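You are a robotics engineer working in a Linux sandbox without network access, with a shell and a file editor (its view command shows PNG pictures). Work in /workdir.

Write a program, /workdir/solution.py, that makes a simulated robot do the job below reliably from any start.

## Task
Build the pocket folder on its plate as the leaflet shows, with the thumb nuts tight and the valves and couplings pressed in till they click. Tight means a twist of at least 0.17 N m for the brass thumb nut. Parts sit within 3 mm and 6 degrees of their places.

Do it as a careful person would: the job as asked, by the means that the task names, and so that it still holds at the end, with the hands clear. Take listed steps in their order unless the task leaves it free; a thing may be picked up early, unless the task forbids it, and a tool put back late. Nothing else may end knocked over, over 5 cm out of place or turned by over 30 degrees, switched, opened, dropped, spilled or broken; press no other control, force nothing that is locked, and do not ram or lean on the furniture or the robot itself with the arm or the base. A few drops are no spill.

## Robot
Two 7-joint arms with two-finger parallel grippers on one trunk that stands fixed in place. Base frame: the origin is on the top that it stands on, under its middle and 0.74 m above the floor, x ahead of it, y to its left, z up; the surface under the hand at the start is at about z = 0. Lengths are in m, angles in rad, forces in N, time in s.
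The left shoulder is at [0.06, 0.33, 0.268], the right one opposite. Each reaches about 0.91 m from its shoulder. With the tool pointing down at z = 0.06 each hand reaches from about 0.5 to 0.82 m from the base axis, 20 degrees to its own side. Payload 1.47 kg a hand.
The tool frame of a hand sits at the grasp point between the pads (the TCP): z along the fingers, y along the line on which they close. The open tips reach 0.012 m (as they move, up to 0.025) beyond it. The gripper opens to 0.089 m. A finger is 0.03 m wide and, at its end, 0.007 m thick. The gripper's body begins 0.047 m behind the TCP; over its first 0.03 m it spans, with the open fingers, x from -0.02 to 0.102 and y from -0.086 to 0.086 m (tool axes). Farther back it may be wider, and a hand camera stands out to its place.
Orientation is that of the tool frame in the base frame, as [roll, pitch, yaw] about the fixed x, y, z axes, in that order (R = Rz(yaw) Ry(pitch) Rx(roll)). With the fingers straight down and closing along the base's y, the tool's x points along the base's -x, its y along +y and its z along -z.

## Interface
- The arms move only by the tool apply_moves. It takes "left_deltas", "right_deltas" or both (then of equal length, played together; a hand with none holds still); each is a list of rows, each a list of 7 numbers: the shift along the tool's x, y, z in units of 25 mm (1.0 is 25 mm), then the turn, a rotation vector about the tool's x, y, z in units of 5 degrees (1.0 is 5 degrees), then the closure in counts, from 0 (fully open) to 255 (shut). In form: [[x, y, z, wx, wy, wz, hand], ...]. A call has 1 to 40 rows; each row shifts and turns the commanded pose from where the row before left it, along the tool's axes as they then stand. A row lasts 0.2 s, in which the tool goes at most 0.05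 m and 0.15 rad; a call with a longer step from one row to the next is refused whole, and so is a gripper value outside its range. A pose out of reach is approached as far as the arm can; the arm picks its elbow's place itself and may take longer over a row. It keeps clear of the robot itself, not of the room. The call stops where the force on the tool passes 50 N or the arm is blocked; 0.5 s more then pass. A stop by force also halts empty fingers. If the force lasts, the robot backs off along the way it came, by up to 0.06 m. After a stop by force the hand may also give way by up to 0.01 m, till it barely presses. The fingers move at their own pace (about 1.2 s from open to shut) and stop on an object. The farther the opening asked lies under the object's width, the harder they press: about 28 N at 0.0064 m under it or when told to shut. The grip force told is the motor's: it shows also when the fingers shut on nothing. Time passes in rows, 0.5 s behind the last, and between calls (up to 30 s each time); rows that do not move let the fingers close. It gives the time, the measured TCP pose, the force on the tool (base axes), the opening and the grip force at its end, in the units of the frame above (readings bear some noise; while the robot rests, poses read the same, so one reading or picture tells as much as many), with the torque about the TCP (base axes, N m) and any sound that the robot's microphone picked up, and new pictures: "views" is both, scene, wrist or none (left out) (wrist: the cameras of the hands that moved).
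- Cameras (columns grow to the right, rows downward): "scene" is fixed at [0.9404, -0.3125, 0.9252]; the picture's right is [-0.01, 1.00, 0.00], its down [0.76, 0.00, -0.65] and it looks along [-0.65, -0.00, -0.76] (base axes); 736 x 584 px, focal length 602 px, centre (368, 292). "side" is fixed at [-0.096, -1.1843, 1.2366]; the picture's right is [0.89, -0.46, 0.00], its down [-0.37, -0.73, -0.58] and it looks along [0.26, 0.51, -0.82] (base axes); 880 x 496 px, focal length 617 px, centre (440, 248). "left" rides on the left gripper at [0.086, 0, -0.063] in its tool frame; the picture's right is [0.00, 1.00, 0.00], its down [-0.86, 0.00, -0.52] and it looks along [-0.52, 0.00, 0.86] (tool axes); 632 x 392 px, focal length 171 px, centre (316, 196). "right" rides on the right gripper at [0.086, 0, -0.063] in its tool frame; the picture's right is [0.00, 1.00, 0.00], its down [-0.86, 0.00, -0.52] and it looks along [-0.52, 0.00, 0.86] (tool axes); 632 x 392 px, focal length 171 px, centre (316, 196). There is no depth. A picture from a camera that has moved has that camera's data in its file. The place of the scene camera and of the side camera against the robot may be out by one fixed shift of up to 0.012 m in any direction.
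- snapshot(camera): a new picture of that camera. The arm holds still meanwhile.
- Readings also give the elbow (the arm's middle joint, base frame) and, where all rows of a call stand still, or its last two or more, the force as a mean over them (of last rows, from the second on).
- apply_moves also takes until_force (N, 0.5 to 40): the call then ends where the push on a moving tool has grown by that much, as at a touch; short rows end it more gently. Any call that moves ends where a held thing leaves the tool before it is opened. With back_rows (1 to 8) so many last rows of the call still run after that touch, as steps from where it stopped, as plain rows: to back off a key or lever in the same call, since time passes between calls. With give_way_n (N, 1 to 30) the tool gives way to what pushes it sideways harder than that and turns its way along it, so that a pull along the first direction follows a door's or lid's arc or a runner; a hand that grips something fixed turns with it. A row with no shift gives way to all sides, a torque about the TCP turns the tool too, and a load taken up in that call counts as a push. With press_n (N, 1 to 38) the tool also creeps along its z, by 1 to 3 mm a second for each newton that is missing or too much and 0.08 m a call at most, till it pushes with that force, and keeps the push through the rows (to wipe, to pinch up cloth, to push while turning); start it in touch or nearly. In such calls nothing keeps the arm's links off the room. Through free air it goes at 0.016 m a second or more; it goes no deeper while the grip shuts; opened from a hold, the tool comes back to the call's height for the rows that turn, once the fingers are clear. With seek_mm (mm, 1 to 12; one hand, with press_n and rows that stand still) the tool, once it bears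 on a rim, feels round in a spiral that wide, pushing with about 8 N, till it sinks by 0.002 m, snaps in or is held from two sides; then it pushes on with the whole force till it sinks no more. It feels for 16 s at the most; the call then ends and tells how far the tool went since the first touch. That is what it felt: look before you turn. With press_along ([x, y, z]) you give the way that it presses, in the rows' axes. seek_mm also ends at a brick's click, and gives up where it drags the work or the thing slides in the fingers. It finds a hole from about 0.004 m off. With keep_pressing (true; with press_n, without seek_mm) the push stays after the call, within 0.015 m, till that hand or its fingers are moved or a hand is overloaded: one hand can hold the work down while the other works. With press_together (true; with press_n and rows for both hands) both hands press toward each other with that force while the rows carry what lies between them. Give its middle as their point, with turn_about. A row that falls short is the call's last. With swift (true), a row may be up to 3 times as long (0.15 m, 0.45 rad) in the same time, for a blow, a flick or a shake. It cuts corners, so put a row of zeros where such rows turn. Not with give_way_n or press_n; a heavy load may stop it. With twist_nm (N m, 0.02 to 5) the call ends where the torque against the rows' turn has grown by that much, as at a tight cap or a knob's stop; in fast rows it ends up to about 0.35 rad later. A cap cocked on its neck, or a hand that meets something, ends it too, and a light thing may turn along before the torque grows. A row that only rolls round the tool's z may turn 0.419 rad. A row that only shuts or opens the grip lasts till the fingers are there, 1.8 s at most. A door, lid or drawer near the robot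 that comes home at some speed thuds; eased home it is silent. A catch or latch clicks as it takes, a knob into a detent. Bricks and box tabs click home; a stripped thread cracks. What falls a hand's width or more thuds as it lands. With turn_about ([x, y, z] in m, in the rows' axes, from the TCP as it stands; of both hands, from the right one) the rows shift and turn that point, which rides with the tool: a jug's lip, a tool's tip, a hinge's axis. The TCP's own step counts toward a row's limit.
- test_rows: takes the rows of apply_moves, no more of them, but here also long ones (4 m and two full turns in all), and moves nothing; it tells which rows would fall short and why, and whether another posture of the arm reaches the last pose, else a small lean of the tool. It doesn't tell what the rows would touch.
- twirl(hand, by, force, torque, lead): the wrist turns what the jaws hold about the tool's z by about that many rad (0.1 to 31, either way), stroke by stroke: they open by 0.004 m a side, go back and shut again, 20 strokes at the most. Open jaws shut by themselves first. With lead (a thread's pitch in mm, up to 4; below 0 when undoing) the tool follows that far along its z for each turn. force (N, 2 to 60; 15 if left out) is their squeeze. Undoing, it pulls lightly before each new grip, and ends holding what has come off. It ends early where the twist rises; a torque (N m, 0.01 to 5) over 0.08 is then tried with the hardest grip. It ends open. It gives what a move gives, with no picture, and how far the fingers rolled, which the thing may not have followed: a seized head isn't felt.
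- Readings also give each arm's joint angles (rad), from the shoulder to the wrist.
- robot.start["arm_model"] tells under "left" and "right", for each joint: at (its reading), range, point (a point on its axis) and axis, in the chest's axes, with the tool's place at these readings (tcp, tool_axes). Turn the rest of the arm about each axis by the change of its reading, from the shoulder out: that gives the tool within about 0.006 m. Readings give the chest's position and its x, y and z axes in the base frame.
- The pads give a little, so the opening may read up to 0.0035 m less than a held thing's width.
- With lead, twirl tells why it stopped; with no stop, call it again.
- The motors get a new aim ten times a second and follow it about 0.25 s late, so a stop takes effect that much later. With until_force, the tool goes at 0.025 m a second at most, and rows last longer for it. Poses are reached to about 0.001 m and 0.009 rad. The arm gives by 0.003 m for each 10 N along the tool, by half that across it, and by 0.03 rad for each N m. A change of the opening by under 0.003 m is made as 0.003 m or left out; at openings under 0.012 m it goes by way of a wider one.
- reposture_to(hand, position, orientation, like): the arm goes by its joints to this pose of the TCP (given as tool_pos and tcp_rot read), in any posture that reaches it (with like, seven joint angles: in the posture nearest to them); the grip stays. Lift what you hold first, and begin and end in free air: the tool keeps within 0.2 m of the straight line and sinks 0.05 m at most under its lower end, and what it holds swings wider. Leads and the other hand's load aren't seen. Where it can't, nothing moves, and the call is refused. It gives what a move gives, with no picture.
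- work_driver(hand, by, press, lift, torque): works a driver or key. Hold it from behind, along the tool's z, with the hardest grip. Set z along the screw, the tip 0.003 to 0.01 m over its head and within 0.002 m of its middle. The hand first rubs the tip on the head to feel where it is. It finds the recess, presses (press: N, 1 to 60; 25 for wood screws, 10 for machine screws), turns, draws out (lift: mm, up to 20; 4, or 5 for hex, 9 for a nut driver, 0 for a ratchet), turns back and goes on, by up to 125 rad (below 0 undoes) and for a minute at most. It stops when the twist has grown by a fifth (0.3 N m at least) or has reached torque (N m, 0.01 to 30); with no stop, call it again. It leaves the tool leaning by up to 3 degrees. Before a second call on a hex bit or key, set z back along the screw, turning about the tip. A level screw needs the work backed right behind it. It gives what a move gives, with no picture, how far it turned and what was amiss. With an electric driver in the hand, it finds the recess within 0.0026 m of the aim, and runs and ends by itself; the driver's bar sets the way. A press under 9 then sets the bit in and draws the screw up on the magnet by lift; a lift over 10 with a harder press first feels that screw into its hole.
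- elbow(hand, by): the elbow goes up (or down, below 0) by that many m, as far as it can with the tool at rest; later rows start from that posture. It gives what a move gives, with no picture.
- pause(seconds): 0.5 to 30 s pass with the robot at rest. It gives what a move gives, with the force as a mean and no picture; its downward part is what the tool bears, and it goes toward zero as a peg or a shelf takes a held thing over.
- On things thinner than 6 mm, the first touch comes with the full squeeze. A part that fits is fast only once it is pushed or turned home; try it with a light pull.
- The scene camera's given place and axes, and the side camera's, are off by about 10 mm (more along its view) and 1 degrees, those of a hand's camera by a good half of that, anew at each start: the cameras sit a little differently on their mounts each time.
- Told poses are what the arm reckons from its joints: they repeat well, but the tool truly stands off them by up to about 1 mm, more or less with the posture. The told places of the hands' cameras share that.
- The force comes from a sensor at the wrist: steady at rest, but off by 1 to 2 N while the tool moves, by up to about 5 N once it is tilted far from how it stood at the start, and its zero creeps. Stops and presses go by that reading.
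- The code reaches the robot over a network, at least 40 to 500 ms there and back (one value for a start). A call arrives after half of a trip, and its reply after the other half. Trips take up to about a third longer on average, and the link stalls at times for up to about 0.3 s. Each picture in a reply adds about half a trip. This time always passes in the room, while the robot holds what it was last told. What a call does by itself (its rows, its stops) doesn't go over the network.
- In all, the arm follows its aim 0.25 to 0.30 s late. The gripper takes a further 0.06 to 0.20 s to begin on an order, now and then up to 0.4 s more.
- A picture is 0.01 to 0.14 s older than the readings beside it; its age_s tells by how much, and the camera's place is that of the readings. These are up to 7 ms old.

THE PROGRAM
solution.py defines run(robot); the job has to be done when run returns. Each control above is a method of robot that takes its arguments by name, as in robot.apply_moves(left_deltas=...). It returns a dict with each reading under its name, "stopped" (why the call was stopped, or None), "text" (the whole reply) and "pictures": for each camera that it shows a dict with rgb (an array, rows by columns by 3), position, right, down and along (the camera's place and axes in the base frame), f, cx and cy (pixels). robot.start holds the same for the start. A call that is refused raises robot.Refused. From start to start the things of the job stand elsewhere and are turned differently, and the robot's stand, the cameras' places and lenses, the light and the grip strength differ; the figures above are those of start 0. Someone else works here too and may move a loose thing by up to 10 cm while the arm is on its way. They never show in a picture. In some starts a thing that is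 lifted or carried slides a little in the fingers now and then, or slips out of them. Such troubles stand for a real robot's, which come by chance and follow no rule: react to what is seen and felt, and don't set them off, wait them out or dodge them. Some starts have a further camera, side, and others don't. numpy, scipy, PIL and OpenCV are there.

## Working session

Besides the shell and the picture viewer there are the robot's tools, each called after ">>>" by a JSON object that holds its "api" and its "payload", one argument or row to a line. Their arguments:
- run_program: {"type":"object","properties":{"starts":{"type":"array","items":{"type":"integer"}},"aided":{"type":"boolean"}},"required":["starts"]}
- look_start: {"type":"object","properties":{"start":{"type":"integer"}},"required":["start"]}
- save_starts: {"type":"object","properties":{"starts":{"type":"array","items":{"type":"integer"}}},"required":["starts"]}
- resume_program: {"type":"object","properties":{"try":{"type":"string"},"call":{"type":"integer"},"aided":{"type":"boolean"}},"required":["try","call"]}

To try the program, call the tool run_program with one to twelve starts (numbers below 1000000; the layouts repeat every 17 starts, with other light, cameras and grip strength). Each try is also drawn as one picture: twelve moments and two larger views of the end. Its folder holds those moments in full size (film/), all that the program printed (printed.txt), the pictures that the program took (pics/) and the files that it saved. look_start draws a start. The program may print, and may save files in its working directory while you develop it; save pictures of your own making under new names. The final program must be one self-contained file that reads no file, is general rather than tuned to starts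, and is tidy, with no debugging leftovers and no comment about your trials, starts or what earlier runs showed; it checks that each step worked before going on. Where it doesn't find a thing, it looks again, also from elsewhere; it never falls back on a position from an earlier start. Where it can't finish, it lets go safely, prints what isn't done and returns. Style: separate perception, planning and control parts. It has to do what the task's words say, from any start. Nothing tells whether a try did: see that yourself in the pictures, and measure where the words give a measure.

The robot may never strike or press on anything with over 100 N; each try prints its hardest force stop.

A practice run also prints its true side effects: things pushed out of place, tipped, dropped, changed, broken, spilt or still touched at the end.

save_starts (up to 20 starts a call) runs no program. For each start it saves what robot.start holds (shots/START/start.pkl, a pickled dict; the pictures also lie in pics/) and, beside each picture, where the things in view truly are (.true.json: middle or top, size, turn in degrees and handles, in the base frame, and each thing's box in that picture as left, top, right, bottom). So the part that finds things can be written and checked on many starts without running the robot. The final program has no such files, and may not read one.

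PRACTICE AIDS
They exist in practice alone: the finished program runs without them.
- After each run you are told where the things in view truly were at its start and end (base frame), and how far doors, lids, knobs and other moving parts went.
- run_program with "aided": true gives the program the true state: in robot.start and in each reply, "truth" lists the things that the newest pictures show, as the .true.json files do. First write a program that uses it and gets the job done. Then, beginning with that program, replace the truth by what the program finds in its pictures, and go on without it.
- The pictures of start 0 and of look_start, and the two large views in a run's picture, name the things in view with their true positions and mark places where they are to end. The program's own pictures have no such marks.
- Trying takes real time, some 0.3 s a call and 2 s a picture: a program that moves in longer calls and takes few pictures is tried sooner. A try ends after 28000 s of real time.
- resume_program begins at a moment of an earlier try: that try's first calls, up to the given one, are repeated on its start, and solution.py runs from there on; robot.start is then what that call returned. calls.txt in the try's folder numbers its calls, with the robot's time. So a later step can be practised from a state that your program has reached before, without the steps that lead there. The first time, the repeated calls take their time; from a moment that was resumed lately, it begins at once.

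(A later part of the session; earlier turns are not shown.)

```bash
cd /workdir; ls; wc -l src/* dev/*.py; cat src/a_geometry.py
```

```text
data
dev
pics
runs
shots
solution.py
src
start0
   257 src/a_geometry.py
   264 src/b_models.py
   298 src/c1_views.py
   203 src/c2_things.py
   104 src/d1_robot.py
   157 src/d2_paths.py
    85 src/e_control.py
    70 dev/ba_parts.py
    55 dev/ba_parts2.py
    24 dev/ba_pins.py
    36 dev/ba_plate.py
    34 dev/ba_plate14.py
    53 dev/base.py
    49 dev/carve.py
    49 dev/core.py
    22 dev/crops.py
    33 dev/data.py
    44 dev/ex.py
     9 dev/lib.py
    15 dev/look.py
     7 dev/mont.py
     8 dev/show.py
    14 dev/t1.py
    13 dev/t2.py
    18 dev/t3.py
    13 dev/t4.py
    30 dev/t5.py
    11 dev/t6.py
    32 dev/v.py
  2007 total
"""Builds the pocket folder on its plate, step by step as the leaflet shows.

The file has six parts: geometry, models of the things, perception, planning,
control and the job itself.  Poses are 4 x 4 matrices, lengths are in metres.
"""

import functools
import itertools
from collections import namedtuple

import cv2
import numpy as np
from scipy import ndimage
from scipy.spatial import Delaunay
from scipy.spatial.transform import Rotation

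MM = 0.001
DEG = np.pi / 180
X, Y, Z = np.eye(3)


# =============================================================================
# Geometry
# =============================================================================

def frame(rotation=np.eye(3), position=(0, 0, 0)):
    pose = np.eye(4)
    pose[:3, :3] = rotation
    pose[:3, 3] = position
    return pose


def shift(vector):
    return frame(position=vector)


def turn(axis, angle):
    return frame(Rotation.from_rotvec(np.asarray(axis, float) * angle).as_matrix())


def planar(x, y, yaw, z=0.0):
    return shift((x, y, z)) @ turn(Z, yaw)


def twist(six):
    """The pose of a small shift (first three numbers) and turn (last three)."""
    return frame(Rotation.from_rotvec(six[3:]).as_matrix(), six[:3])


def untwist(pose):
    return np.r_[pose[:3, 3], Rotation.from_matrix(pose[:3, :3]).as_rotvec()]


def inverse(pose):
    return frame(pose[:3, :3].T, -pose[:3, :3].T @ pose[:3, 3])


def carry(pose, points):
    return np.asarray(points) @ pose[:3, :3].T + pose[:3, 3]


def raised(pose, height):
    return shift((0, 0, height)) @ pose


def place_of(pose):
    return pose[:3, 3]


def heading(vector):
    return np.arctan2(vector[1], vector[0])


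def wrap(angle):
    return (angle + np.pi) % (2 * np.pi) - np.pi


def length(vectors):
    return np.linalg.norm(vectors, axis=-1)


def unit(vectors):
    vectors = np.asarray(vectors, float)
    return vectors / np.maximum(length(vectors), 1e-12)[..., None]


def lean_of(pose):
    """The angle between a pose's z axis and the vertical."""
    return np.arccos(np.clip(pose[2, 2], -1, 1))


def rectangle(x0, x1, y0, y1):
    return np.array([(x0, y0), (x1, y0), (x1, y1), (x0, y1)], float)


def circle(radius, centre=(0, 0), corners=20):
    angles = np.arange(corners) * 2 * np.pi / corners
    return np.c_[np.cos(angles), np.sin(angles)] * radius + centre


def rounded(x0, x1, y0, y1, radius):
    centres = rectangle(x0 + radius, x1 - radius, y0 + radius, y1 - radius)
    arcs = np.roll(circle(radius, corners=8), 4, 0)
    return np.array([centre + arcs[(2 * i + k) % 8] for i, centre in enumerate(centres)
                     for k in range(3)])


def mirrored(half):
    """Closes the y > 0 half of an outline, given counter-clockwise."""
    return np.array(list(half) + [(x, -y) for x, y in reversed(half) if y], float)


class Boxes:
    """Boxes given by their poses and half sizes."""

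    def __init__(self, poses, halves):
        self.poses, self.halves = poses, halves

    def __getitem__(self, index):
        return Boxes(self.poses[index], self.halves[index])

    @staticmethod
    def joined(groups):
        return Boxes(np.concatenate([np.zeros((0, 4, 4))] + [group.poses for group in groups]),
                     np.concatenate([np.zeros((0, 3))] + [group.halves for group in groups]))

    def at(self, poses):
        """These boxes carried by a pose, or by each of a stack of poses in turn."""
        moved = (np.reshape(poses, (-1, 1, 4, 4)) @ self.poses).reshape(-1, 4, 4)
        return Boxes(moved, np.resize(self.halves, (len(moved), 3)))

    def floors(self):
        return self.poses[:, 2, 3] - (np.abs(self.poses[:, 2, :3]) * self.halves).sum(1)

    def distances(self, points):
        """From each box (rows) to each point (columns)."""
        local = (points - self.poses[:, None, :3, 3]) @ self.poses[:, :3, :3]
        return length(np.maximum(np.abs(local) - self.halves[:, None], 0))

    def gaps(self, others, limit):
        """For each box the gap to the nearest of the others, below 0 where they cut."""
        gaps = np.full(len(self.poses), limit)
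        centres, radii = self.poses[:, :3, 3], length(self.halves)
        middle = centres.mean(0)
        others = others[others.distances(middle)[:, 0]
                        < (length(centres - middle) + radii).max() + limit]
        j, i = np.nonzero(others.distances(centres) < radii + limit)
        back = self.poses[i, :3, :3]
        theirs = others.poses[j, :3, :3].transpose(0, 2, 1) @ back
        offset = (others.poses[j, None, :3, 3] - centres[i, None]) @ back
        crossed = np.cross(np.eye(3)[:, None], theirs[:, None]).reshape(-1, 9, 3)
        crossed[length(crossed) < 1e-6] = X
        axes = np.concatenate([np.zeros_like(theirs) + np.eye(3), theirs, unit(crossed)], 1)
        apart = (np.abs((axes * offset).sum(2)) - (np.abs(axes) * self.halves[i, None]).sum(2)
                 - (np.abs(axes @ theirs.transpose(0, 2, 1)) * others.halves[j, None]).sum(2))
        np.minimum.at(gaps, i, apart.max(1))
        return gaps


class Shape:
    """A thing's form: convex solids, and points on the edges a camera can see.

    The building methods take millimetres.  A weight tells how well an edge
    shows in pictures; edges of weight 0 only hide what lies behind them.
    """

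    def __init__(self, spacing=1.5):
        self.spacing = spacing
        self._solids, self._boxes, self._rows = [], [], []

    def _edge(self, a, b, face_a, face_b, sharp, weight, painted=False):
        if weight:
            count = max(1, round(length(b - a) / self.spacing + 0.013))
            for share in (np.arange(count) + 0.5) / count:
                self._rows.append(np.r_[(a + share * (b - a)) * MM, unit(b - a),
                                        face_a, face_b, sharp, weight, painted])

    def loft(self, lower, upper, z0, z1, weight=1.0, rims=(1, 1), at=np.eye(4)):
        """A solid between two counter-clockwise outlines; rims weigh their creases."""
        low = carry(at, np.c_[lower, np.full(len(lower), z0)])
        high = carry(at, np.c_[upper, np.full(len(upper), z1)])
        up = at[:3, 2]
        sides = unit(np.cross(np.roll(low, -1, 0) - low, high - low))
        for i, side in enumerate(sides):
            j = (i + 1) % len(sides)
            sharp = side @ sides[j] < 0.7
            self._edge(low[j], high[j], side, sides[j], 0.3 * sharp, weight)
            if rims[0] is not None:
                self._edge(low[i], low[j], side, -up, rims[0], weight)
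            if rims[1] is not None:
                self._edge(high[i], high[j], side, up, rims[1], weight)
        normals = np.vstack([sides, -up, up])
        through = np.vstack([low, low[0], high[0]]) * MM
        self._solids.append((normals, (normals * through).sum(1), np.vstack([low, high]) * MM))
        both = np.vstack([lower, upper])
        least, most = np.r_[both.min(0), z0], np.r_[both.max(0), z1]
        self._boxes.append((frame(at[:3, :3], carry(at, (least + most) / 2) * MM),
                            (most - least) / 2 * MM))
        return self

    def block(self, x0, x1, y0, y1, z0, z1, **options):
        """A box that shows no edges."""
        return self.prism(rectangle(x0, x1, min(y0, y1), max(y0, y1)), z0, z1, weight=0, **options)

    def prism(self, outline, z0, z1, **options):
        return self.loft(outline, outline, z0, z1, **options)

    def lathe(self, profile, centre=(0, 0), corners=20, **options):
        """A solid of revolution from (radius, z) pairs with z rising."""
        for (r0, z0), (r1, z1) in zip(profile, profile[1:]):
            if z1 > z0:
                self.loft(circle(r0, centre, corners), circle(r1, centre, corners),
                          z0, z1, **options)
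        return self

    def mark(self, outline, z, weight=1.0, painted=False, at=np.eye(4)):
        """The rim of a hole, the border of a patch or a painted line on a top face."""
        points = carry(at, np.c_[outline, np.full(len(outline), z)])
        for a, b in zip(points, np.roll(points, -1, 0)):
            self._edge(a, b, at[:3, 2], at[:3, 2], 1, weight, painted)
        return self

    def done(self):
        rows = np.array(self._rows).reshape(-1, 15)
        self.points, self.tangents = rows[:, :3], rows[:, 3:6]
        self._face_a, self._face_b = rows[:, 6:9], rows[:, 9:12]
        self._sharp, self._weight = rows[:, 12], rows[:, 13]
        self.painted = rows[:, 14] > 0
        self.corners = np.vstack([solid[2] for solid in self._solids])
        self.boxes = Boxes(*map(np.array, zip(*self._boxes)))
        self.middle = (self.corners.min(0) + self.corners.max(0)) / 2
        self.radius = length(self.corners - self.middle).max()
        return self

    def hides(self, eye, points, grown=-0.15 * MM):
        """Which points this shape hides from the eye, both in its own frame."""
        hidden = np.zeros(len(points), bool)
        rays = eye - points
        offsets = self.boxes.poses[:, None, :3, 3] - points
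        shares = np.clip((offsets * rays).sum(2) / (rays ** 2).sum(1), 0, 1)
        close = length(offsets - shares[..., None] * rays) < length(self.boxes.halves)[:, None] + grown
        for i in np.flatnonzero(close.any(1)):
            normals, levels, _ = self._solids[i]
            slope = rays[close[i]] @ normals.T
            slope[np.abs(slope) < 1e-12] = 1e-12
            cut = (levels + grown - points[close[i]] @ normals.T) / slope
            enter = np.where(slope < 0, cut, 0).max(1, initial=0)
            leave = np.where(slope > 0, cut, 1).min(1, initial=1)
            hidden[close[i]] |= enter < leave
        return hidden

    def facing(self, eyes):
        """The weight of each edge point (columns) as it faces each eye (rows)."""
        rays = np.reshape(eyes, (-1, 1, 3)) - self.points
        front_a = (rays * self._face_a).sum(2) > 0
        front_b = (rays * self._face_b).sum(2) > 0
        return self._weight * np.where(front_a != front_b, 1, self._sharp * front_a)
```

```bash
cd /workdir; cat src/b_models.py
```

```text
# =============================================================================
# Models
# =============================================================================

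FULL_OPENING = 88.8 * MM
PAD_HALF = 15 * MM
FINGER_BOXES, VISIBLE_BOXES = 4, 8


def pointing(yaw, tilt=0.0):
    """The tool with its camera toward the yaw; with no tilt the fingers point straight down."""
    return turn(Z, yaw) @ turn(X, np.pi) @ turn(Y, tilt)


def tip_reach(opening):
    """How far the fingertips reach beyond the TCP; they swing on 55 mm links."""
    return np.sqrt(55 ** 2 - (opening / MM / 2 - 8.95) ** 2) * MM - 30 * MM


@functools.lru_cache(maxsize=None)
def _gripper(opening_mm):
    half, tip = opening_mm / 2, tip_reach(opening_mm * MM) / MM
    shape = Shape()
    for side in (1, -1):
        shape.block(-15, 15, side * half, side * (half + 7), tip - 12, tip)
        shape.block(-15, 15, side * half, side * (half + 14), tip - 40, tip - 12)
    for side in (1, -1):
        shape.block(-18, 18, side * (half + 4), side * (half + 30), -47, tip - 34)
    wide = max(54, half + 45)
    shape.block(-28, 28, -wide, wide, -80, -45)
    shape.block(-41, 41, -52, 52, -175, -80)
    shape.block(-66, -35, -20, 20, -119, -71)
    shape.block(35, 100, -12, 12, -168, -88)
    shape.block(-18, 18, -18, 18, -18, 18, at=shift((93, 0, -75)) @ turn(Y, -31 * DEG))
    return shape.done()


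def gripper(opening):
    """The gripper in its tool frame: the finger boxes come first, the camera comes last."""
    return _gripper(round(opening / MM * 2) / 2)


# The plate's frame has x toward the leaflet and its origin on the table.
PLATE_TOP = 14
POCKET = mirrored([(88, 66), (-20, 60), (-50, 0)])
KNOB_X = 28.3
BAR_OFFSET, CYLINDER_SPAN = 21, 66


def _fold_frames():
    """For each folded edge of the pocket a frame at its middle, with y pointing outward."""
    frames = []
    for a, b in zip(POCKET, POCKET[1:]):
        frames.append(planar(*(a + b) / 2 * MM, heading(a - b), PLATE_TOP * MM))
    return frames


TEMPLATE_SEAT = planar(KNOB_X * MM, 0, 0, PLATE_TOP * MM)
BAR_SEATS = [fold @ shift((0, BAR_OFFSET * MM, 0)) for fold in _fold_frames()]
CYLINDER_SEATS = [seat @ planar(0, CYLINDER_SPAN * MM, -90 * DEG) for seat in BAR_SEATS]
BAR_HOLES = (32, 20, 20, 32)
MANIFOLD_SEAT = planar(124 * MM, 0, -90 * DEG, PLATE_TOP * MM)
NUT_SEAT = shift((0, 0, 30 * MM))
VALVE_SEAT = shift((33 * MM, 0, 30 * MM))
RED_SEAT, GREEN_SEAT = shift((-20 * MM, 0, 22 * MM)), shift((20 * MM, 0, 22 * MM))


def _plate():
    shape = Shape(4).prism(rectangle(-149, 149, -184, 184), 0, PLATE_TOP, rims=(0, 0))
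    shape.mark(mirrored([(88.2, 66.25), (-20.2, 60.2), (-50.35, 0)]), PLATE_TOP, 2, painted=True)
    pins = [((64, y), 3, 9) for y in (36, -36)] + [((124, 48), 3, 15), ((124, -48), 4.5, 15)]
    for seat, hole in zip(BAR_SEATS, BAR_HOLES):
        pins += [(carry(seat, (x * MM, 0, 0))[:2] / MM, 3, 9) for x in (hole, -hole)]
    pins += [(place_of(seat)[:2] / MM, 3, 41) for seat in CYLINDER_SEATS]
    for centre, radius, height in pins:
        shape.prism(circle(radius, centre, 8), PLATE_TOP, PLATE_TOP + height, weight=0)
    return shape.done()


def _template():
    shape = Shape(3).prism(POCKET - (KNOB_X, 0), 0, 2, rims=(0, 0))
    shape.lathe([(7, 2), (7, 10)], rims=(0, 0), weight=0.5)
    shape.lathe([(11, 10), (11, 23), (9.5, 24.5)], rims=(0, 0))
    for y in (36, -36):
        shape.mark(circle(3.6, (64 - KNOB_X, y), 12), 2, 0.5)
    return shape.done()


def _bar(half, hole):
    outline = np.array([(4 - half, -17), (half - 4, -17), (half, -8), (half, 11), (-half, 11),
                        (-half, -8)])
    shape = Shape().prism(outline, 0, 3, rims=(0, 0))
    shape.prism(rectangle(-11, 11, -11, 11), 3, 15, rims=(None, 0.3))
    shape.lathe([(2.9, 15), (2.9, 25.5), (2, 27)], corners=12, rims=(0, 0), weight=0.5)
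    for x in (hole, -hole):
        shape.mark(circle(3.6, (x, 0), 16), 3, 0.6)
    return shape.done()


def _cylinder():
    shape = Shape().prism(rounded(-12.8, 42.9, -15, 15, 2), 0, 30, rims=(0, 0.2))
    shape.lathe([(2.5, 43), (2.5, 58)], corners=12, rims=(None, None), weight=0.4,
                at=shift((0, 0, 19.5)) @ turn(Y, 90 * DEG))
    shape.lathe([(8, 16.5), (8, 23.3)], (CYLINDER_SPAN, 0), rims=(0, 0.5), weight=0.6)
    shape.mark(circle(3.6, (CYLINDER_SPAN, 0), 16), 23.3, 0.6).mark(circle(3.6, corners=16), 30)
    return shape.mark(circle(3.25, (33, 0), 16), 30).mark(circle(5.75, (33, 0)), 30).done()


def _nut():
    shape = Shape(2).lathe([(7, 0), (7, 4)], weight=0)
    shape.lathe([(12.5, 4), (12.5, 14)], corners=32, rims=(0, 0.5))
    return shape.mark(circle(2.8, corners=16), 14).done()


def _valve():
    shape = Shape().lathe([(1.5, -11), (2.4, -9.5), (2.4, 0)], corners=12, rims=(0, 0), weight=0.7)
    shape.lathe([(7, 0), (7, 15.7)], rims=(0.4, 0.4))
    return shape.lathe([(5.4, 15.7), (5.4, 24)], rims=(0, 0.3), weight=0.7).done()


def _coupling():
    shape = Shape().lathe([(2.8, -12.2), (3.75, -10.7), (3.75, 0)], corners=16, rims=(0, 0))
    shape.lathe([(8.7, 0), (8.7, 19.8)], corners=24, rims=(0.3, 0.3))
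    return shape.lathe([(4.7, 19.8), (4.7, 29), (3.7, 32)], corners=16, rims=(0, 0)).done()


def _manifold():
    shape = Shape(2).prism(rounded(-62, 62, -15, 15, 3), 0, 22, rims=(0, 1), weight=0.6)
    for x, radius in ((-20, 12.45), (20, 12.45), (-20, 4.4), (20, 4.4), (-48, 3.5), (48, 5)):
        shape.mark(circle(radius, (x, 0), 32 if radius > 5 else 16), 22)
    return shape.done()


def _rack():
    shape = Shape(3).prism(rounded(-76, 76, -39, 39, 3), 0, 16, rims=(0, 0.3))
    for x in (-54.8, -18.3, 18.3, 54.8):
        shape.mark(circle(4.1, (x, 19.8), 12), 16)
    for x in (-25.4, 25.4):
        shape.mark(circle(5.1, (x, -18.8), 12), 16)
    return shape.done()


def _leaflet():
    """The leaflet on its stand: x points away from the plate, the origin is at its foot."""
    page = shift((0, 0, -2)) @ turn(Z, -90 * DEG) @ turn(X, 60 * DEG)
    shape = Shape(8).prism(rectangle(-209, 209, 10, 308), -3, 0, at=page, weight=0.4, rims=(None, 0))
    for picture in ([(-174.5, 261.5), (-105, 244.5), (-125, 205.5), (-195, 223)],
                    [(-131.2, 95.7), (-40.3, 73.8), (-66, 22.2), (-159.7, 44.7)],
                    rectangle(59, 142, 22, 89)):
        shape.mark(np.array(picture), 0, at=page)
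    shape.block(5, 200, -205, 205, 0, 6).block(85, 200, -150, 150, 0, 135)
    return shape.done()


def _foot():
    """The flange on which an arm stands, with its plugs."""
    shape = Shape().block(-92, -40, -28, 28, 15, 56)
    for angle in range(0, 180, 30):
        shape.block(-63, 63, -17, 17, 0, 11, at=turn(Z, angle * DEG))
    return shape.done()


PLATE, LEAFLET, FOOT = _plate(), _leaflet(), _foot()
UPRIGHT, LYING = np.eye(4), turn(Y, 90 * DEG)


# Where the pads can take hold, in mm: the point between them, the axis along which they close,
# the width there, how far the hold reaches to either side, and how deep below the point the
# tips should go and may go.
Site = namedtuple("Site", "point axis width reach depth deepest cost", defaults=[0])


class Kind:
    """What the things of one kind share.

    tones: the colours that give it away; they show at the core points (mm).
    rests: the ways in which it lies on a flat top.
    entry: how far above its seat it first meets a pin or a hole (mm).
    chance: the evidence that clutter may give for it.
    """

    def __init__(self, name, count, shape, tones, core, sites=(), entry=0, rests=(UPRIGHT,),
                 is_round=False, chance=0.5):
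        self.name, self.count, self.shape, self.tones = name, count, shape, tones
        self.core, self.sites, self.entry = np.array(core) * MM, sites, entry * MM
        self.is_round, self.chance = is_round, chance
        self.anchor = self.core.mean(0)
        self.rests = []
        for rest in rests:
            x, y, _ = carry(rest, self.anchor)
            self.rests.append(shift((-x, -y, -carry(rest, shape.corners)[:, 2].min())) @ rest)


def _row(start, end):
    return np.linspace(start, end, 6)


def _ring(radius, x, z):
    return np.c_[circle(radius, (x, 0), 6), np.full(6, z)]


def _all_round(height, *sizes):
    return [Site((0, 0, height), (x, y, 0), *sizes) for x, y in circle(1, corners=12)[:6]]


def _bar_kind(name, half, hole):
    sites = [Site((0, 0, 10), Y, 22, 11, 5, 5.3), Site((0, 0, 10), X, 22, 11, 5, 5.3, 0.3)]
    return Kind(name, 2, _bar(half, hole), ["dark"], _row((6 - half, -7, 5), (half - 6, -7, 5)),
                sites, entry=9)


def _plug_kind(name, count, shape, tone, radius, body, stem):
    """A part that lies on its side and is pushed into its hole stem first."""
    least, most = shape.corners[:, 2].min() / MM, shape.corners[:, 2].max() / MM
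    sites = [Site((0, 0, body / 2), Y, 2 * radius, body / 2, radius - 1.5, radius - 1.5),
             Site((0, 0, (least + most) / 2), Z, most - least, 2, 5, 5, 3)]
    core = _row((-0.57 * radius, 0, 0.25 * body), (-0.57 * radius, 0, 0.75 * body))
    return Kind(name, count, shape, [tone], core, sites, stem, [LYING], True, chance=0.3)


RACK = Kind("rack", 1, _rack(), ["wood"], _row((-60, 0, 16), (60, 0, 16)))
TEMPLATE = Kind("template", 1, _template(), ["dark"], _ring(5, 0, 19),
                _all_round(17, 22, 2, 8, 12), entry=9)
LONG_BAR, SHORT_BAR = _bar_kind("long bar", 48, 32), _bar_kind("short bar", 28, 20)
CYLINDER = Kind("cylinder", 4, _cylinder(), ["blue"], _row((-7, 0, 22), (37, 0, 22)),
                [Site((17, 0, 20), Y, 30, 22, 9, 15)], entry=41)
NUT = Kind("thumb nut", 4, _nut(), ["brass", "light"], _ring(8, 0, 12),
           _all_round(9, 23.5, 2, 5.5, 7), entry=11, is_round=True)
VALVE = _plug_kind("valve", 4, _valve(), "light", 7, 15.7, 11)
MANIFOLD = Kind("manifold", 1, _manifold(), ["red"], _ring(8.5, -20, 22),
                [Site((0, 0, 13), Y, 30, 25, 7, 9)], entry=15)
RED_COUPLING, GREEN_COUPLING = (_plug_kind(f"{tone} coupling", 1, _coupling(), tone, 8.7, 19.8, 12.2)
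                                for tone in ("red", "green"))
PLUGS = [VALVE, RED_COUPLING, GREEN_COUPLING]
KINDS = [RACK, TEMPLATE, LONG_BAR, SHORT_BAR, CYLINDER, NUT, MANIFOLD] + PLUGS


class Body:
    """A shape at a pose."""

    def __init__(self, shape, pose):
        self.shape, self.pose = shape, pose

    @property
    def middle(self):
        return carry(self.pose, self.shape.middle)

    @property
    def boxes(self):
        return self.shape.boxes.at(self.pose)

    def hides(self, eye, points, grown=0.0):
        back = inverse(self.pose)
        return self.shape.hides(carry(back, eye), carry(back, points), grown)


class Thing(Body):
    """A part.  Its support sums up what the pictures have shown of it."""

    def __init__(self, kind, pose, support=0.0, pixel=np.inf):
        super().__init__(kind.shape, pose)
        self.kind, self.support, self.pixel = kind, support, pixel
```

```bash
cd /workdir; cat src/c1_views.py
```

```text
# =============================================================================
# Perception
# =============================================================================

class TableGrid:
    """Square cells that cover the table round the robot; rows run along x."""

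    LOW, HIGH = np.array([-0.36, -1.08]), np.array([0.88, 1.08])

    def __init__(self, cell, height, low=LOW, high=HIGH):
        self.cell = cell
        xs, ys = (np.arange(a, b, cell, dtype=np.float32) for a, b in zip(low, high))
        self.points = np.stack(np.meshgrid(xs, ys, np.float32(height), indexing="ij"), -1)[:, :, 0]


def camera_pose(picture):
    u, _, vt = np.linalg.svd(np.column_stack([picture[k] for k in ("right", "down", "along")]))
    return frame(u @ vt, picture["position"])


class View:
    """A hand camera's picture, with the camera's pose and what the robot covers in it."""

    def __init__(self, picture, tool, opening, robot_balls, correction):
        self.colours = picture["rgb"].astype(np.float32)
        self.size = np.array(self.colours.shape[1::-1])
        self.focal, self.centre = picture["f"], np.array([picture["cx"], picture["cy"]])
        self.told, self.tool, self.opening = camera_pose(picture), tool, opening
        self._robot_depth = self._depth_of(robot_balls)
        self._fields = {}
        self.correct(correction)

    def correct(self, correction):
        """Sets how the camera truly sits against its told pose."""
        self.pose = self.told @ correction
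        self.eye = place_of(self.pose)
        self._fingers = np.zeros(self.size[::-1], np.uint8)
        lattice = np.array(list(itertools.product(np.linspace(-1, 1, 5), repeat=3)))
        boxes = gripper(self.opening).boxes[:VISIBLE_BOXES].at(self.tool)
        for pose, half in zip(boxes.poses, boxes.halves):
            pixels, depths = self.project(carry(pose, lattice * half))
            hull = cv2.convexHull(np.round(pixels[depths > 0.01]).astype(np.int32))
            cv2.fillConvexPoly(self._fingers, hull, 1)
        self._fingers = cv2.dilate(self._fingers, np.ones((3, 3))) > 0

    def _depth_of(self, balls, step=4):
        columns, rows = np.meshgrid(*(np.arange(step / 2, n + step, step) for n in self.size))
        rays = np.dstack([(np.dstack([columns, rows]) - self.centre) / self.focal,
                          np.ones_like(rows)]).astype(np.float32)
        centres = carry(inverse(self.told), balls[:, :3]).astype(np.float32)
        along = unit(rays).astype(np.float32) @ centres.T
        met = (along > 0) & (length(centres) ** 2 - along ** 2 < (balls[:, 3] + 0.008) ** 2)
        depth = np.where(met, along, 9).min(2) / length(rays)
        return np.kron(depth, np.ones((step, step)))

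    def project(self, points):
        local = carry(inverse(self.pose), points)
        depths = np.maximum(local[..., 2], 1e-3)
        return self.centre + self.focal * local[..., :2] / depths[..., None], depths

    def shows(self, points):
        """Which points lie in the picture, not behind the robot."""
        pixels, depths = self.project(points)
        inside = ((pixels > 3) & (pixels < self.size - 3)).all(-1) & (depths > 0.02)
        column, row = np.moveaxis(np.where(inside[..., None], pixels, 0).astype(int), -1, 0)
        return inside & ~self._fingers[row, column] & (depths < self._robot_depth[row, column])

    def pixel_size(self, points):
        """The width of a pixel at the points."""
        return self.project(points)[1] / self.focal

    def slant(self, points):
        return np.arccos(unit(self.eye - points)[..., 2])

    def sample(self, pixels, image=None, method=cv2.INTER_LINEAR):
        return cv2.remap(self.colours if image is None else image,
                         np.clip(pixels - 0.5, -9, 9999).astype(np.float32), None, method,
                         borderMode=cv2.BORDER_REPLICATE)

    def from_above(self, grid):
        """The colours on a grid, with the bare table as (1, 1, 1), and where they are known."""
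        known = self.shows(grid.points)
        colours = self.sample(self.project(grid.points)[0])
        return colours / self.white, known

    def white(self):
        """The colour of the bare table."""
        pixels = self.colours[::3, ::3].reshape(-1, 3)
        light = pixels[pixels.min(1) > 0.75 * np.percentile(pixels.min(1), 92)]
        return np.median(light, 0)

    def edge_field(self, level):
        """Per pixel how clearly an edge runs there, as a vector at twice its normal's angle."""
        if level not in self._fields:
            image = cv2.resize(self.colours / self.white, None, fx=0.5 ** level, fy=0.5 ** level,
                               interpolation=cv2.INTER_AREA)
            image = cv2.GaussianBlur(image, None, 0.6)
            gx, gy = (cv2.Scharr(image, -1, dx, 1 - dx) / 32 for dx in (1, 0))
            xx, yy, xy = (cv2.GaussianBlur(product.mean(2), None, 0.7)
                          for product in (gx * gx, gy * gy, gx * gy))
            floor = 0.012 ** 2 + 3 * np.percentile(xx + yy, 30)
            field = np.dstack([xx - yy, 2 * xy]) / (xx + yy + floor)[..., None]
            field[cv2.resize(self._fingers.astype(np.uint8), field.shape[1::-1]) > 0] = 0
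            self._fields[level] = np.pad(field[1:-1, 1:-1], ((1, 1), (1, 1), (0, 0)))
        return self._fields[level]


class Outline:
    """The edge points of a shape that a view should show, and where they fall in it."""

    def __init__(self, view, shape, pose, others=()):
        self.view = view
        eye = carry(inverse(pose), view.eye)
        weights = shape.facing(eye)[0]
        index = np.flatnonzero(weights)
        index = index[~shape.hides(eye, shape.points[index])]
        whole = weights[index].sum()
        index = index[view.shows(carry(pose, shape.points[index]))]
        for other in others:
            index = index[~other.hides(view.eye, carry(pose, shape.points[index]))]
        self.share = weights[index].sum() / whole
        self.local, self.painted = shape.points[index], shape.painted[index]
        points = carry(pose, self.local)
        self.pixels = view.project(points)[0]
        runs = view.project(points + 0.1 * MM * shape.tangents[index] @ pose[:3, :3].T)[0] \
            - self.pixels
        self.normals = unit(runs)[:, ::-1] * (1, -1)
        self.weights = weights[index] * np.minimum(length(runs) * 10 * shape.spacing, 3)

    def evidence(self):
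        """How well the picture bears the edges out, from about 0 (not at all) to 1."""
        if not len(self.pixels):
            return 0.0
        field = self.view.sample(self.pixels[None], self.view.edge_field(0))[0]
        return (field * doubled(self.normals)).sum(1) @ self.weights / self.weights.sum()

    def snap(self, reach):
        """Moves each point to the edge that the picture has within reach, and weighs it anew."""
        if not len(self.pixels):
            return self
        fine = max(1, round(reach / 5))
        steps = np.arange(-reach - 2 * fine, reach + 2.01 * fine, 0.25 * fine)
        across = self.pixels[:, None] + steps[:, None] * self.normals[:, None]
        along = self.normals[:, None, ::-1] * (0.7, -0.7) * fine
        profiles = sum(self.view.sample(across + k * along, method=cv2.INTER_CUBIC)
                       for k in (-1, 0, 1)) / (3 * self.view.white)
        profiles = ndimage.gaussian_filter1d(profiles, 1.5, axis=1)
        grey = profiles.mean(2)
        strength = np.where(self.painted[:, None],
                            grey[:, 8:-8] - (grey[:, :-16] + grey[:, 16:]) / 2,
                            length(profiles[:, 10:-6] - profiles[:, 6:-10]) / np.sqrt(3))
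        before, here, after, steps = strength[:, :-2], strength[:, 1:-1], strength[:, 2:], steps[9:-9]
        peaks = np.where((here >= before) & (here > after), here, 0)
        best = np.arange(len(peaks)), (peaks * np.exp(-1.4 * (steps / reach) ** 2)).argmax(1)
        bend = np.minimum(before[best] - 2 * here[best] + after[best], -1e-6)
        offsets = steps[best[1]] + fine * np.clip((before[best] - after[best]) / bend, -1, 1) / 8
        self.pixels = self.pixels + offsets[:, None] * self.normals
        self.weights = self.weights * np.clip((peaks[best] - 0.015) / 0.08, 0, 1)
        return self

    def equations(self, pose, about, spread):
        """The misfits in pixels, their weights, and their slopes for twists in the given frames."""
        points = carry(pose, self.local)
        pixels, depths = self.view.project(points)
        misfits = ((pixels - self.pixels) * self.normals).sum(1)
        outward = ((pixels - self.view.centre) * self.normals).sum(1)
        pulls = np.c_[self.view.focal * self.normals, -outward] / depths[:, None] \
            @ self.view.pose[:3, :3].T
        slopes = [np.c_[pulls @ axes[:3, :3], np.cross(points - place_of(axes), pulls) @ axes[:3, :3]]
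                  for axes in about]
        return misfits, self.weights / (1 + (misfits / spread) ** 2) / EDGE_NOISE ** 2, np.hstack(slopes)


EDGE_NOISE = 0.9
ON_TABLE = np.array([20 * MM, 20 * MM, 0.2 * MM, 0.3 * DEG, 0.3 * DEG, 20 * DEG])


def doubled(normals):
    x, y = normals[..., 0], normals[..., 1]
    return np.stack([x * x - y * y, 2 * x * y], -1)


def fit(views, shape, pose, freedom=ON_TABLE, axes=None, reaches=(4, 2.5, 1.5), others=()):
    """Refines a pose on the pictures' edges.

    The freedom tells how far it may well shift along and turn about the axes.
    """
    axes = shift(carry(pose, shape.middle)) if axes is None else axes
    local, six = inverse(axes) @ pose, np.zeros(6)
    for reach in reaches:
        outlines = [Outline(view, shape, pose, others).snap(reach) for view in views]
        for _ in range(3):
            moved = axes @ shift(six[:3])
            misfits, weights, slopes = (np.concatenate(part) for part in zip(
                *(outline.equations(pose, [moved], 0.35 * reach) for outline in outlines)))
            six -= np.linalg.solve(slopes.T * weights @ slopes + np.diag(freedom ** -2.0),
                                   slopes.T @ (weights * misfits) + six / freedom ** 2)
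            pose = axes @ twist(six) @ local
    return pose


def calibrate(views, plate, plate_is_known=False):
    """Finds how a hand's camera truly sits, and the plate's pose, from views of the plate."""
    play = 0.5 * MM if plate_is_known else 0.05
    freedom = np.r_[play, play, 1e-5, 1e-4, 1e-4, 3 * play, [6 * MM] * 3, [0.6 * DEG] * 3]
    state, start = np.zeros(12), plate
    for reach in (12, 8, 5, 3, 2, 1.5):
        for view in views:
            view.correct(twist(state[6:]))
        outlines = [Outline(view, PLATE, plate).snap(reach) for view in views]
        for _ in range(3):
            misfits, weights, slopes = (np.concatenate(part) for part in zip(
                *(outline.equations(plate, [plate, outline.view.pose], 0.3 * reach)
                  for outline in outlines)))
            slopes[:, 6:] *= -1
            state -= np.linalg.solve(slopes.T * weights @ slopes + np.diag(freedom ** -2.0),
                                     slopes.T @ (weights * misfits) + state / freedom ** 2)
            plate = start @ twist(state[:6])
            for view in views:
                view.pose = view.told @ twist(state[6:])
    for view in views:
        view.correct(twist(state[6:]))
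    return twist(state[6:]), plate


def best_fit(view, shape, poses, **options):
    """Fits each of the poses; gives the best as (evidence, pose)."""
    fitted = [fit([view], shape, pose, **options) for pose in poses]
    return max(((Outline(view, shape, pose, options.get("others", ())).evidence(), pose)
                for pose in fitted), key=lambda pair: pair[0])


def find_plate(view):
    """The plate's pose from a view from high up, or None."""
    grid = TableGrid(6 * MM, PLATE_TOP * MM)
    colours, known = view.from_above(grid)
    shade = cv2.GaussianBlur(np.log(colours.mean(2) + 0.05), None, 1.2)
    known = cv2.erode(known.astype(np.uint8), np.ones((5, 5)))
    slopes = np.dstack(np.gradient(shade)) * known[..., None]
    slopes /= length(slopes)[..., None] + 0.03
    half = PLATE.boxes.halves[0, :2] / grid.cell
    offsets = np.dstack(np.mgrid[-42:43, -42:43])
    guesses = []
    for yaw in np.arange(0, np.pi, 4 * DEG):
        axes = turn(Z, yaw)[:2, :2]
        local = offsets @ axes
        beyond = np.abs(local) - half
        rim = np.exp(-beyond ** 2) * (beyond[..., ::-1] < 0) * np.sign(local) @ axes.T
        score = sum(cv2.filter2D(slopes[..., k], -1, rim[..., k], borderType=cv2.BORDER_CONSTANT)
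                    for k in (0, 1))
        guesses.append((score.max(), *grid.points.reshape(-1, 3)[score.argmax(), :2], yaw))
    _, x, y, yaw = max(guesses)
    loose = np.array([0.05, 0.05, 0.01, 1 * DEG, 1 * DEG, 0.3])
    evidence, pose = best_fit(view, PLATE, [planar(x, y, yaw), planar(x, y, yaw + np.pi)],
                              freedom=loose, reaches=(6, 4, 2))
    return evidence, planar(*place_of(pose)[:2], heading(pose[:3, 0]))


def search(view, shape, poses, shifts, level):
    """A rough evidence for each of the poses (rows) with each of the shifts (columns)."""
    some = slice(None, None, len(shape.points) // 260 + 1)
    back = inverse(view.pose)
    shifts = (shifts @ back[:3, :3].T).astype(np.float32)
    eyes = [carry(inverse(pose), view.eye) for pose in poses]
    scores = []
    for pose, weights in zip(poses, shape.facing(eyes)[:, some]):
        seen = weights > 0
        points = carry(back @ pose, shape.points[some][seen])
        tangents = shape.tangents[some][seen] @ (back @ pose)[:3, :3].T
        runs = tangents[:, :2] - points[:, :2] * tangents[:, 2:] / points[:, 2:]
        weights = weights[seen] * length(runs)
        moved = points.astype(np.float32) + shifts[:, None]
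        pixels = view.centre + view.focal * moved[..., :2] / np.maximum(moved[..., 2:], 0.01)
        field = view.sample(pixels * 0.5 ** level, view.edge_field(level))
        scores.append(field.reshape(len(shifts), -1)
                      @ (-doubled(unit(runs)) * weights[:, None]).ravel() / weights.sum())
    return np.array(scores)


def lattice(xs, ys):
    return np.array([(x, y, 0) for x in xs for y in ys])


def find_leaflet(views, plate):
    """The leaflet's pose behind the plate, with the evidence for it."""
    poses = [plate @ planar(0.24, 0, yaw) for yaw in np.arange(-20, 21, 2.5) * DEG]
    shifts = lattice(np.arange(-84, 110, 7), np.arange(-200, 201, 7)) * MM @ plate[:3, :3].T
    scores = sum(search(view, LEAFLET, poses, shifts, 2) for view in views)
    row, column = np.unravel_index(scores.argmax(), scores.shape)
    pose = shift(shifts[column]) @ poses[row]
    pose = fit(views, LEAFLET, pose, np.array([0.02, 0.02, 0.002, 0.2 * DEG, 1 * DEG, 0.2]), pose,
               reaches=(8, 5, 3, 2))
    outlines = [Outline(view, LEAFLET, pose) for view in views]
    return np.average([outline.evidence() for outline in outlines],
                      weights=[outline.share + 1e-6 for outline in outlines]), pose
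```

```bash
cd /workdir; cat src/c2_things.py
```

```text
# For each tone: its strength in a colour, the size of its patches, and the least that counts.
TONES = {
    "blue": (lambda r, g, b: (b - r) / (r + g + b + 0.3), 34 * MM, 0.1),
    "red": (lambda r, g, b: (r - g - np.abs(g - b)) / (r + g + b + 0.3), 18 * MM, 0.05),
    "green": (lambda r, g, b: (g - np.maximum(r, b)) / (r + g + b + 0.3), 18 * MM, 0.04),
    "wood": (lambda r, g, b: np.minimum((r - b) / (r + g + b + 0.3), 0.1), 90 * MM, 0.04),
    "dark": (lambda r, g, b: -np.log(np.maximum(r, np.maximum(g, b)) + 0.2), 28 * MM, 0.2),
    "brass": (lambda r, g, b: (np.minimum(r, g) - b) / (r + g + b + 0.3), 24 * MM, 0.04),
    "light": (lambda r, g, b: np.log((r + g + b) / 3 + 0.1), 13 * MM, 0.035),
}


def patches(colours, known, grid, tone):
    """The middles of the patches of a tone in a picture from above, the strongest first."""
    strength, size, least = TONES[tone]
    cells = size / grid.cell
    image = cv2.GaussianBlur(strength(*np.moveaxis(colours, 2, 0)).astype(np.float32), None, 0.7)
    image[~known] = strength(1.0, 1.0, 1.0)
    image = cv2.morphologyEx(image, cv2.MORPH_TOPHAT, np.ones((int(cells) * 2 + 1,) * 2))
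    image = cv2.GaussianBlur(image, None, cells / 3.2)
    peaks = (image == ndimage.maximum_filter(image, int(cells / 2) * 2 + 1)) & (image > least) & known
    return grid.points[peaks][np.argsort(-image[peaks])].astype(float)


def guesses(view, kind, spot, floor):
    """The likeliest poses of a thing whose anchor shows at a spot."""
    pixel = view.pixel_size(spot)
    level = int(np.clip(np.log2(kind.shape.radius / pixel / 12), 0, 2))
    step = pixel * 2 ** level
    reach = np.ceil(max(7 * MM, 0.65 * length(kind.core - kind.anchor).max()) / step)
    shifts = lattice(*[np.arange(-reach, reach + 1) * step] * 2)
    found = []
    for rest in kind.rests:
        height = floor + carry(rest, kind.anchor)[2]
        x, y, _ = spot + (view.eye - spot) * (height - spot[2]) / (view.eye[2] - spot[2])
        yaws = [0] if kind.is_round and abs(rest[2, 2]) > 0.9 else np.arange(0, 360, 7.5) * DEG
        poses = [planar(x, y, yaw, floor) @ rest for yaw in yaws]
        scores = search(view, kind.shape, poses, shifts, level)
        best = scores.max(1)
        tops = (best == ndimage.maximum_filter1d(best, 7, mode="wrap"))
        found += [(best[i], shift(shifts[scores[i].argmax()]) @ poses[i]) for i in np.flatnonzero(tops)]
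    found.sort(key=lambda pair: -pair[0])
    return [pose for score, pose in found[:3] if score > max(0.27, 0.75 * found[0][0])]


def is_bare(colours):
    """Which of these colours may be the table's."""
    return (colours.min(-1) > 0.6) & (colours.min(-1) > 0.85 * colours.max(-1))


def stands_out(view, thing, tone, others, on_table):
    """Whether a thing's core has the tone and what lies round it has not."""
    outward = np.c_[circle(1, corners=16), np.zeros(16)]
    corners = carry(thing.pose, thing.shape.corners)
    drop = (view.eye[2] - corners[:, 2].min() - MM) / (view.eye[2] - corners[:, 2:])
    shadow = view.eye + (corners - view.eye) * drop
    ring = shadow[(outward @ shadow.T).argmax(1)] + 5 * MM * outward
    along = np.r_[0, np.cumsum(length(np.roll(ring, -1, 0) - ring))]
    ring = np.column_stack([np.interp(np.arange(32) / 32 * along[-1], along[:-1], column,
                                      period=along[-1]) for column in ring.T])
    ring = ring[view.shows(ring)]
    for other in others:
        ring = ring[~other.hides(view.eye, ring)]
    core = carry(thing.pose, thing.kind.core)
    core = core[view.shows(core)]
    if len(ring) < 8 or len(core) < 4:
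        return False
    around, inside = (view.sample(view.project(points)[0][None])[0] / view.white
                      for points in (ring, core))
    strength, _, least = TONES[tone]
    own = np.percentile(strength(*inside.T), 30)
    return (own > max(np.median(strength(*around.T)), strength(0.8, 0.8, 0.8)) + 0.7 * least
            and own > np.percentile(strength(*around.T), 85)
            and (not on_table or is_bare(around).mean() > 0.5))


def recognise(view, kind, poses, tones, others):
    """The thing that shows at one of the poses, or None."""
    if not poses:
        return None
    evidence, pose = best_fit(view, kind.shape, poses, others=others)
    outline = Outline(view, kind.shape, pose, others)
    thing = Thing(kind, pose, outline.weights.sum() * (evidence - kind.chance))
    thing.pixel, thing.evidence = view.pixel_size(thing.middle), evidence
    on_table = thing.boxes.floors().min() < 5 * MM
    if evidence > kind.chance and outline.share > 0.55 \
            and any(stands_out(view, thing, tone, others, on_table) for tone in tones):
        return thing
    return None


def covers(eye, body, thing):
    """Whether a body takes the place of a thing's core, as seen from the eye."""
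    return body.hides(eye, carry(thing.pose, thing.kind.core)).sum() >= 2


def detect(view, fixtures, low=TableGrid.LOW, high=TableGrid.HIGH):
    """The loose things that a view shows within a rectangle of the table."""
    grid = TableGrid(2 * MM, 10 * MM, low, high)
    colours, known = view.from_above(grid)
    table = cv2.blur((is_bare(colours) & known).astype(np.float32), (75, 75)) \
        > 0.3 * cv2.blur(known.astype(np.float32), (75, 75))
    found = []
    for tone in TONES:
        spots = patches(colours, known & table, grid, tone)
        spots = spots[(view.pixel_size(spots) < 3.2 * MM) & (view.slant(spots) < 58 * DEG)]
        others = fixtures + [thing for thing in found if thing.evidence > thing.kind.chance + 0.12]
        for body in others:
            spots = spots[~body.hides(view.eye, spots - 3 * MM * Z, 1.5 * MM)]
        for spot, kind in itertools.product(spots[:10], KINDS):
            if tone in kind.tones:
                thing = recognise(view, kind, guesses(view, kind, spot, 0.0), [tone], others)
                found += [thing] if thing else []
    kept = []
    for thing in sorted(found, key=lambda thing: -thing.support):
        if not any(covers(view.eye, body, thing) for body in kept + fixtures) \
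                and not any(covers(view.eye, thing, other) for other in kept):
            kept.append(thing)
    return kept


class Scene:
    """What is known of the table: the fixtures, the loose parts and the fitted ones."""

    SURE = 6

    def __init__(self, feet):
        self.feet = [Body(FOOT, planar(x, y, 0)) for x, y, _ in feet]
        self.plate = self.leaflet = None
        self.loose, self.fitted = [], []
        self.grid = TableGrid(0.04, 0.007)
        self.unseen = np.ones(self.grid.points.shape[:2], bool)

    @property
    def fixtures(self):
        return self.feet + [body for body in (self.plate, self.leaflet) if body] + self.fitted

    def bodies(self, but=None):
        return [body for body in self.fixtures + self.loose if body is not but]

    def wanted(self, kind):
        return kind.count - sum(thing.kind is kind for thing in self.fitted)

    def at_hand(self, kind):
        """The loose things of a kind that are best borne out, no more than there can be."""
        things = [thing for thing in self.loose if thing.kind is kind]
        return sorted(things, key=lambda thing: -thing.support)[:self.wanted(kind)]

    def lacks(self, kind):
        return self.wanted(kind) - sum(thing.support > self.SURE for thing in self.at_hand(kind))

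    def observe(self, view, around=None, reach=0.16):
        """Brings the loose things up to date with a view, or with its part round a point."""
        low, high = (TableGrid.LOW, TableGrid.HIGH) if around is None \
            else (around[:2] - reach, around[:2] + reach)
        found = detect(view, self.fixtures, low, high)
        for old in list(self.loose):
            if not ((old.middle[:2] > low).all() and (old.middle[:2] < high).all()):
                continue
            new = next((new for new in found if new.kind is old.kind
                        and length(new.middle - old.middle) < 15 * MM), None)
            if new:
                found.remove(new)
                self._merge(old, new)
            else:
                self._check(view, old)
        for new in found:
            rivals = [old for old in self.loose
                      if covers(view.eye, old, new) or covers(view.eye, new, old)]
            if all(new.support > old.support for old in rivals):
                self.loose = [old for old in self.loose if old not in rivals] + [new]
        if around is None:
            self._note_seen(view)

    @staticmethod
    def _merge(old, new):
        moved = length(new.middle - old.middle) > 3 * new.pixel + 2 * MM
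        if new.pixel < 1.2 * old.pixel or (moved and new.support > 2 * Scene.SURE):
            old.pose, old.pixel = new.pose, new.pixel
        old.support += new.support

    def _check(self, view, old):
        """Looks whether a thing is still there, and forgets it if it plainly isn't."""
        others = self.bodies(but=old)
        if Outline(view, old.shape, old.pose, others).share < 0.7 \
                or view.pixel_size(old.middle) > max(1.6 * MM, old.pixel) \
                or view.slant(old.middle) > 52 * DEG:
            return
        new = recognise(view, old.kind, [old.pose], old.kind.tones, others)
        if new:
            self._merge(old, new)
        else:
            self.loose.remove(old)

    def _note_seen(self, view):
        points = self.grid.points.reshape(-1, 3).astype(float)
        seen = view.shows(points) & (view.pixel_size(points) < 1.8 * MM) \
            & (view.slant(points) < 52 * DEG)
        for body in self.feet + [self.leaflet]:
            seen &= ~body.hides(view.eye, points)
        self.unseen &= ~seen.reshape(self.unseen.shape)
```

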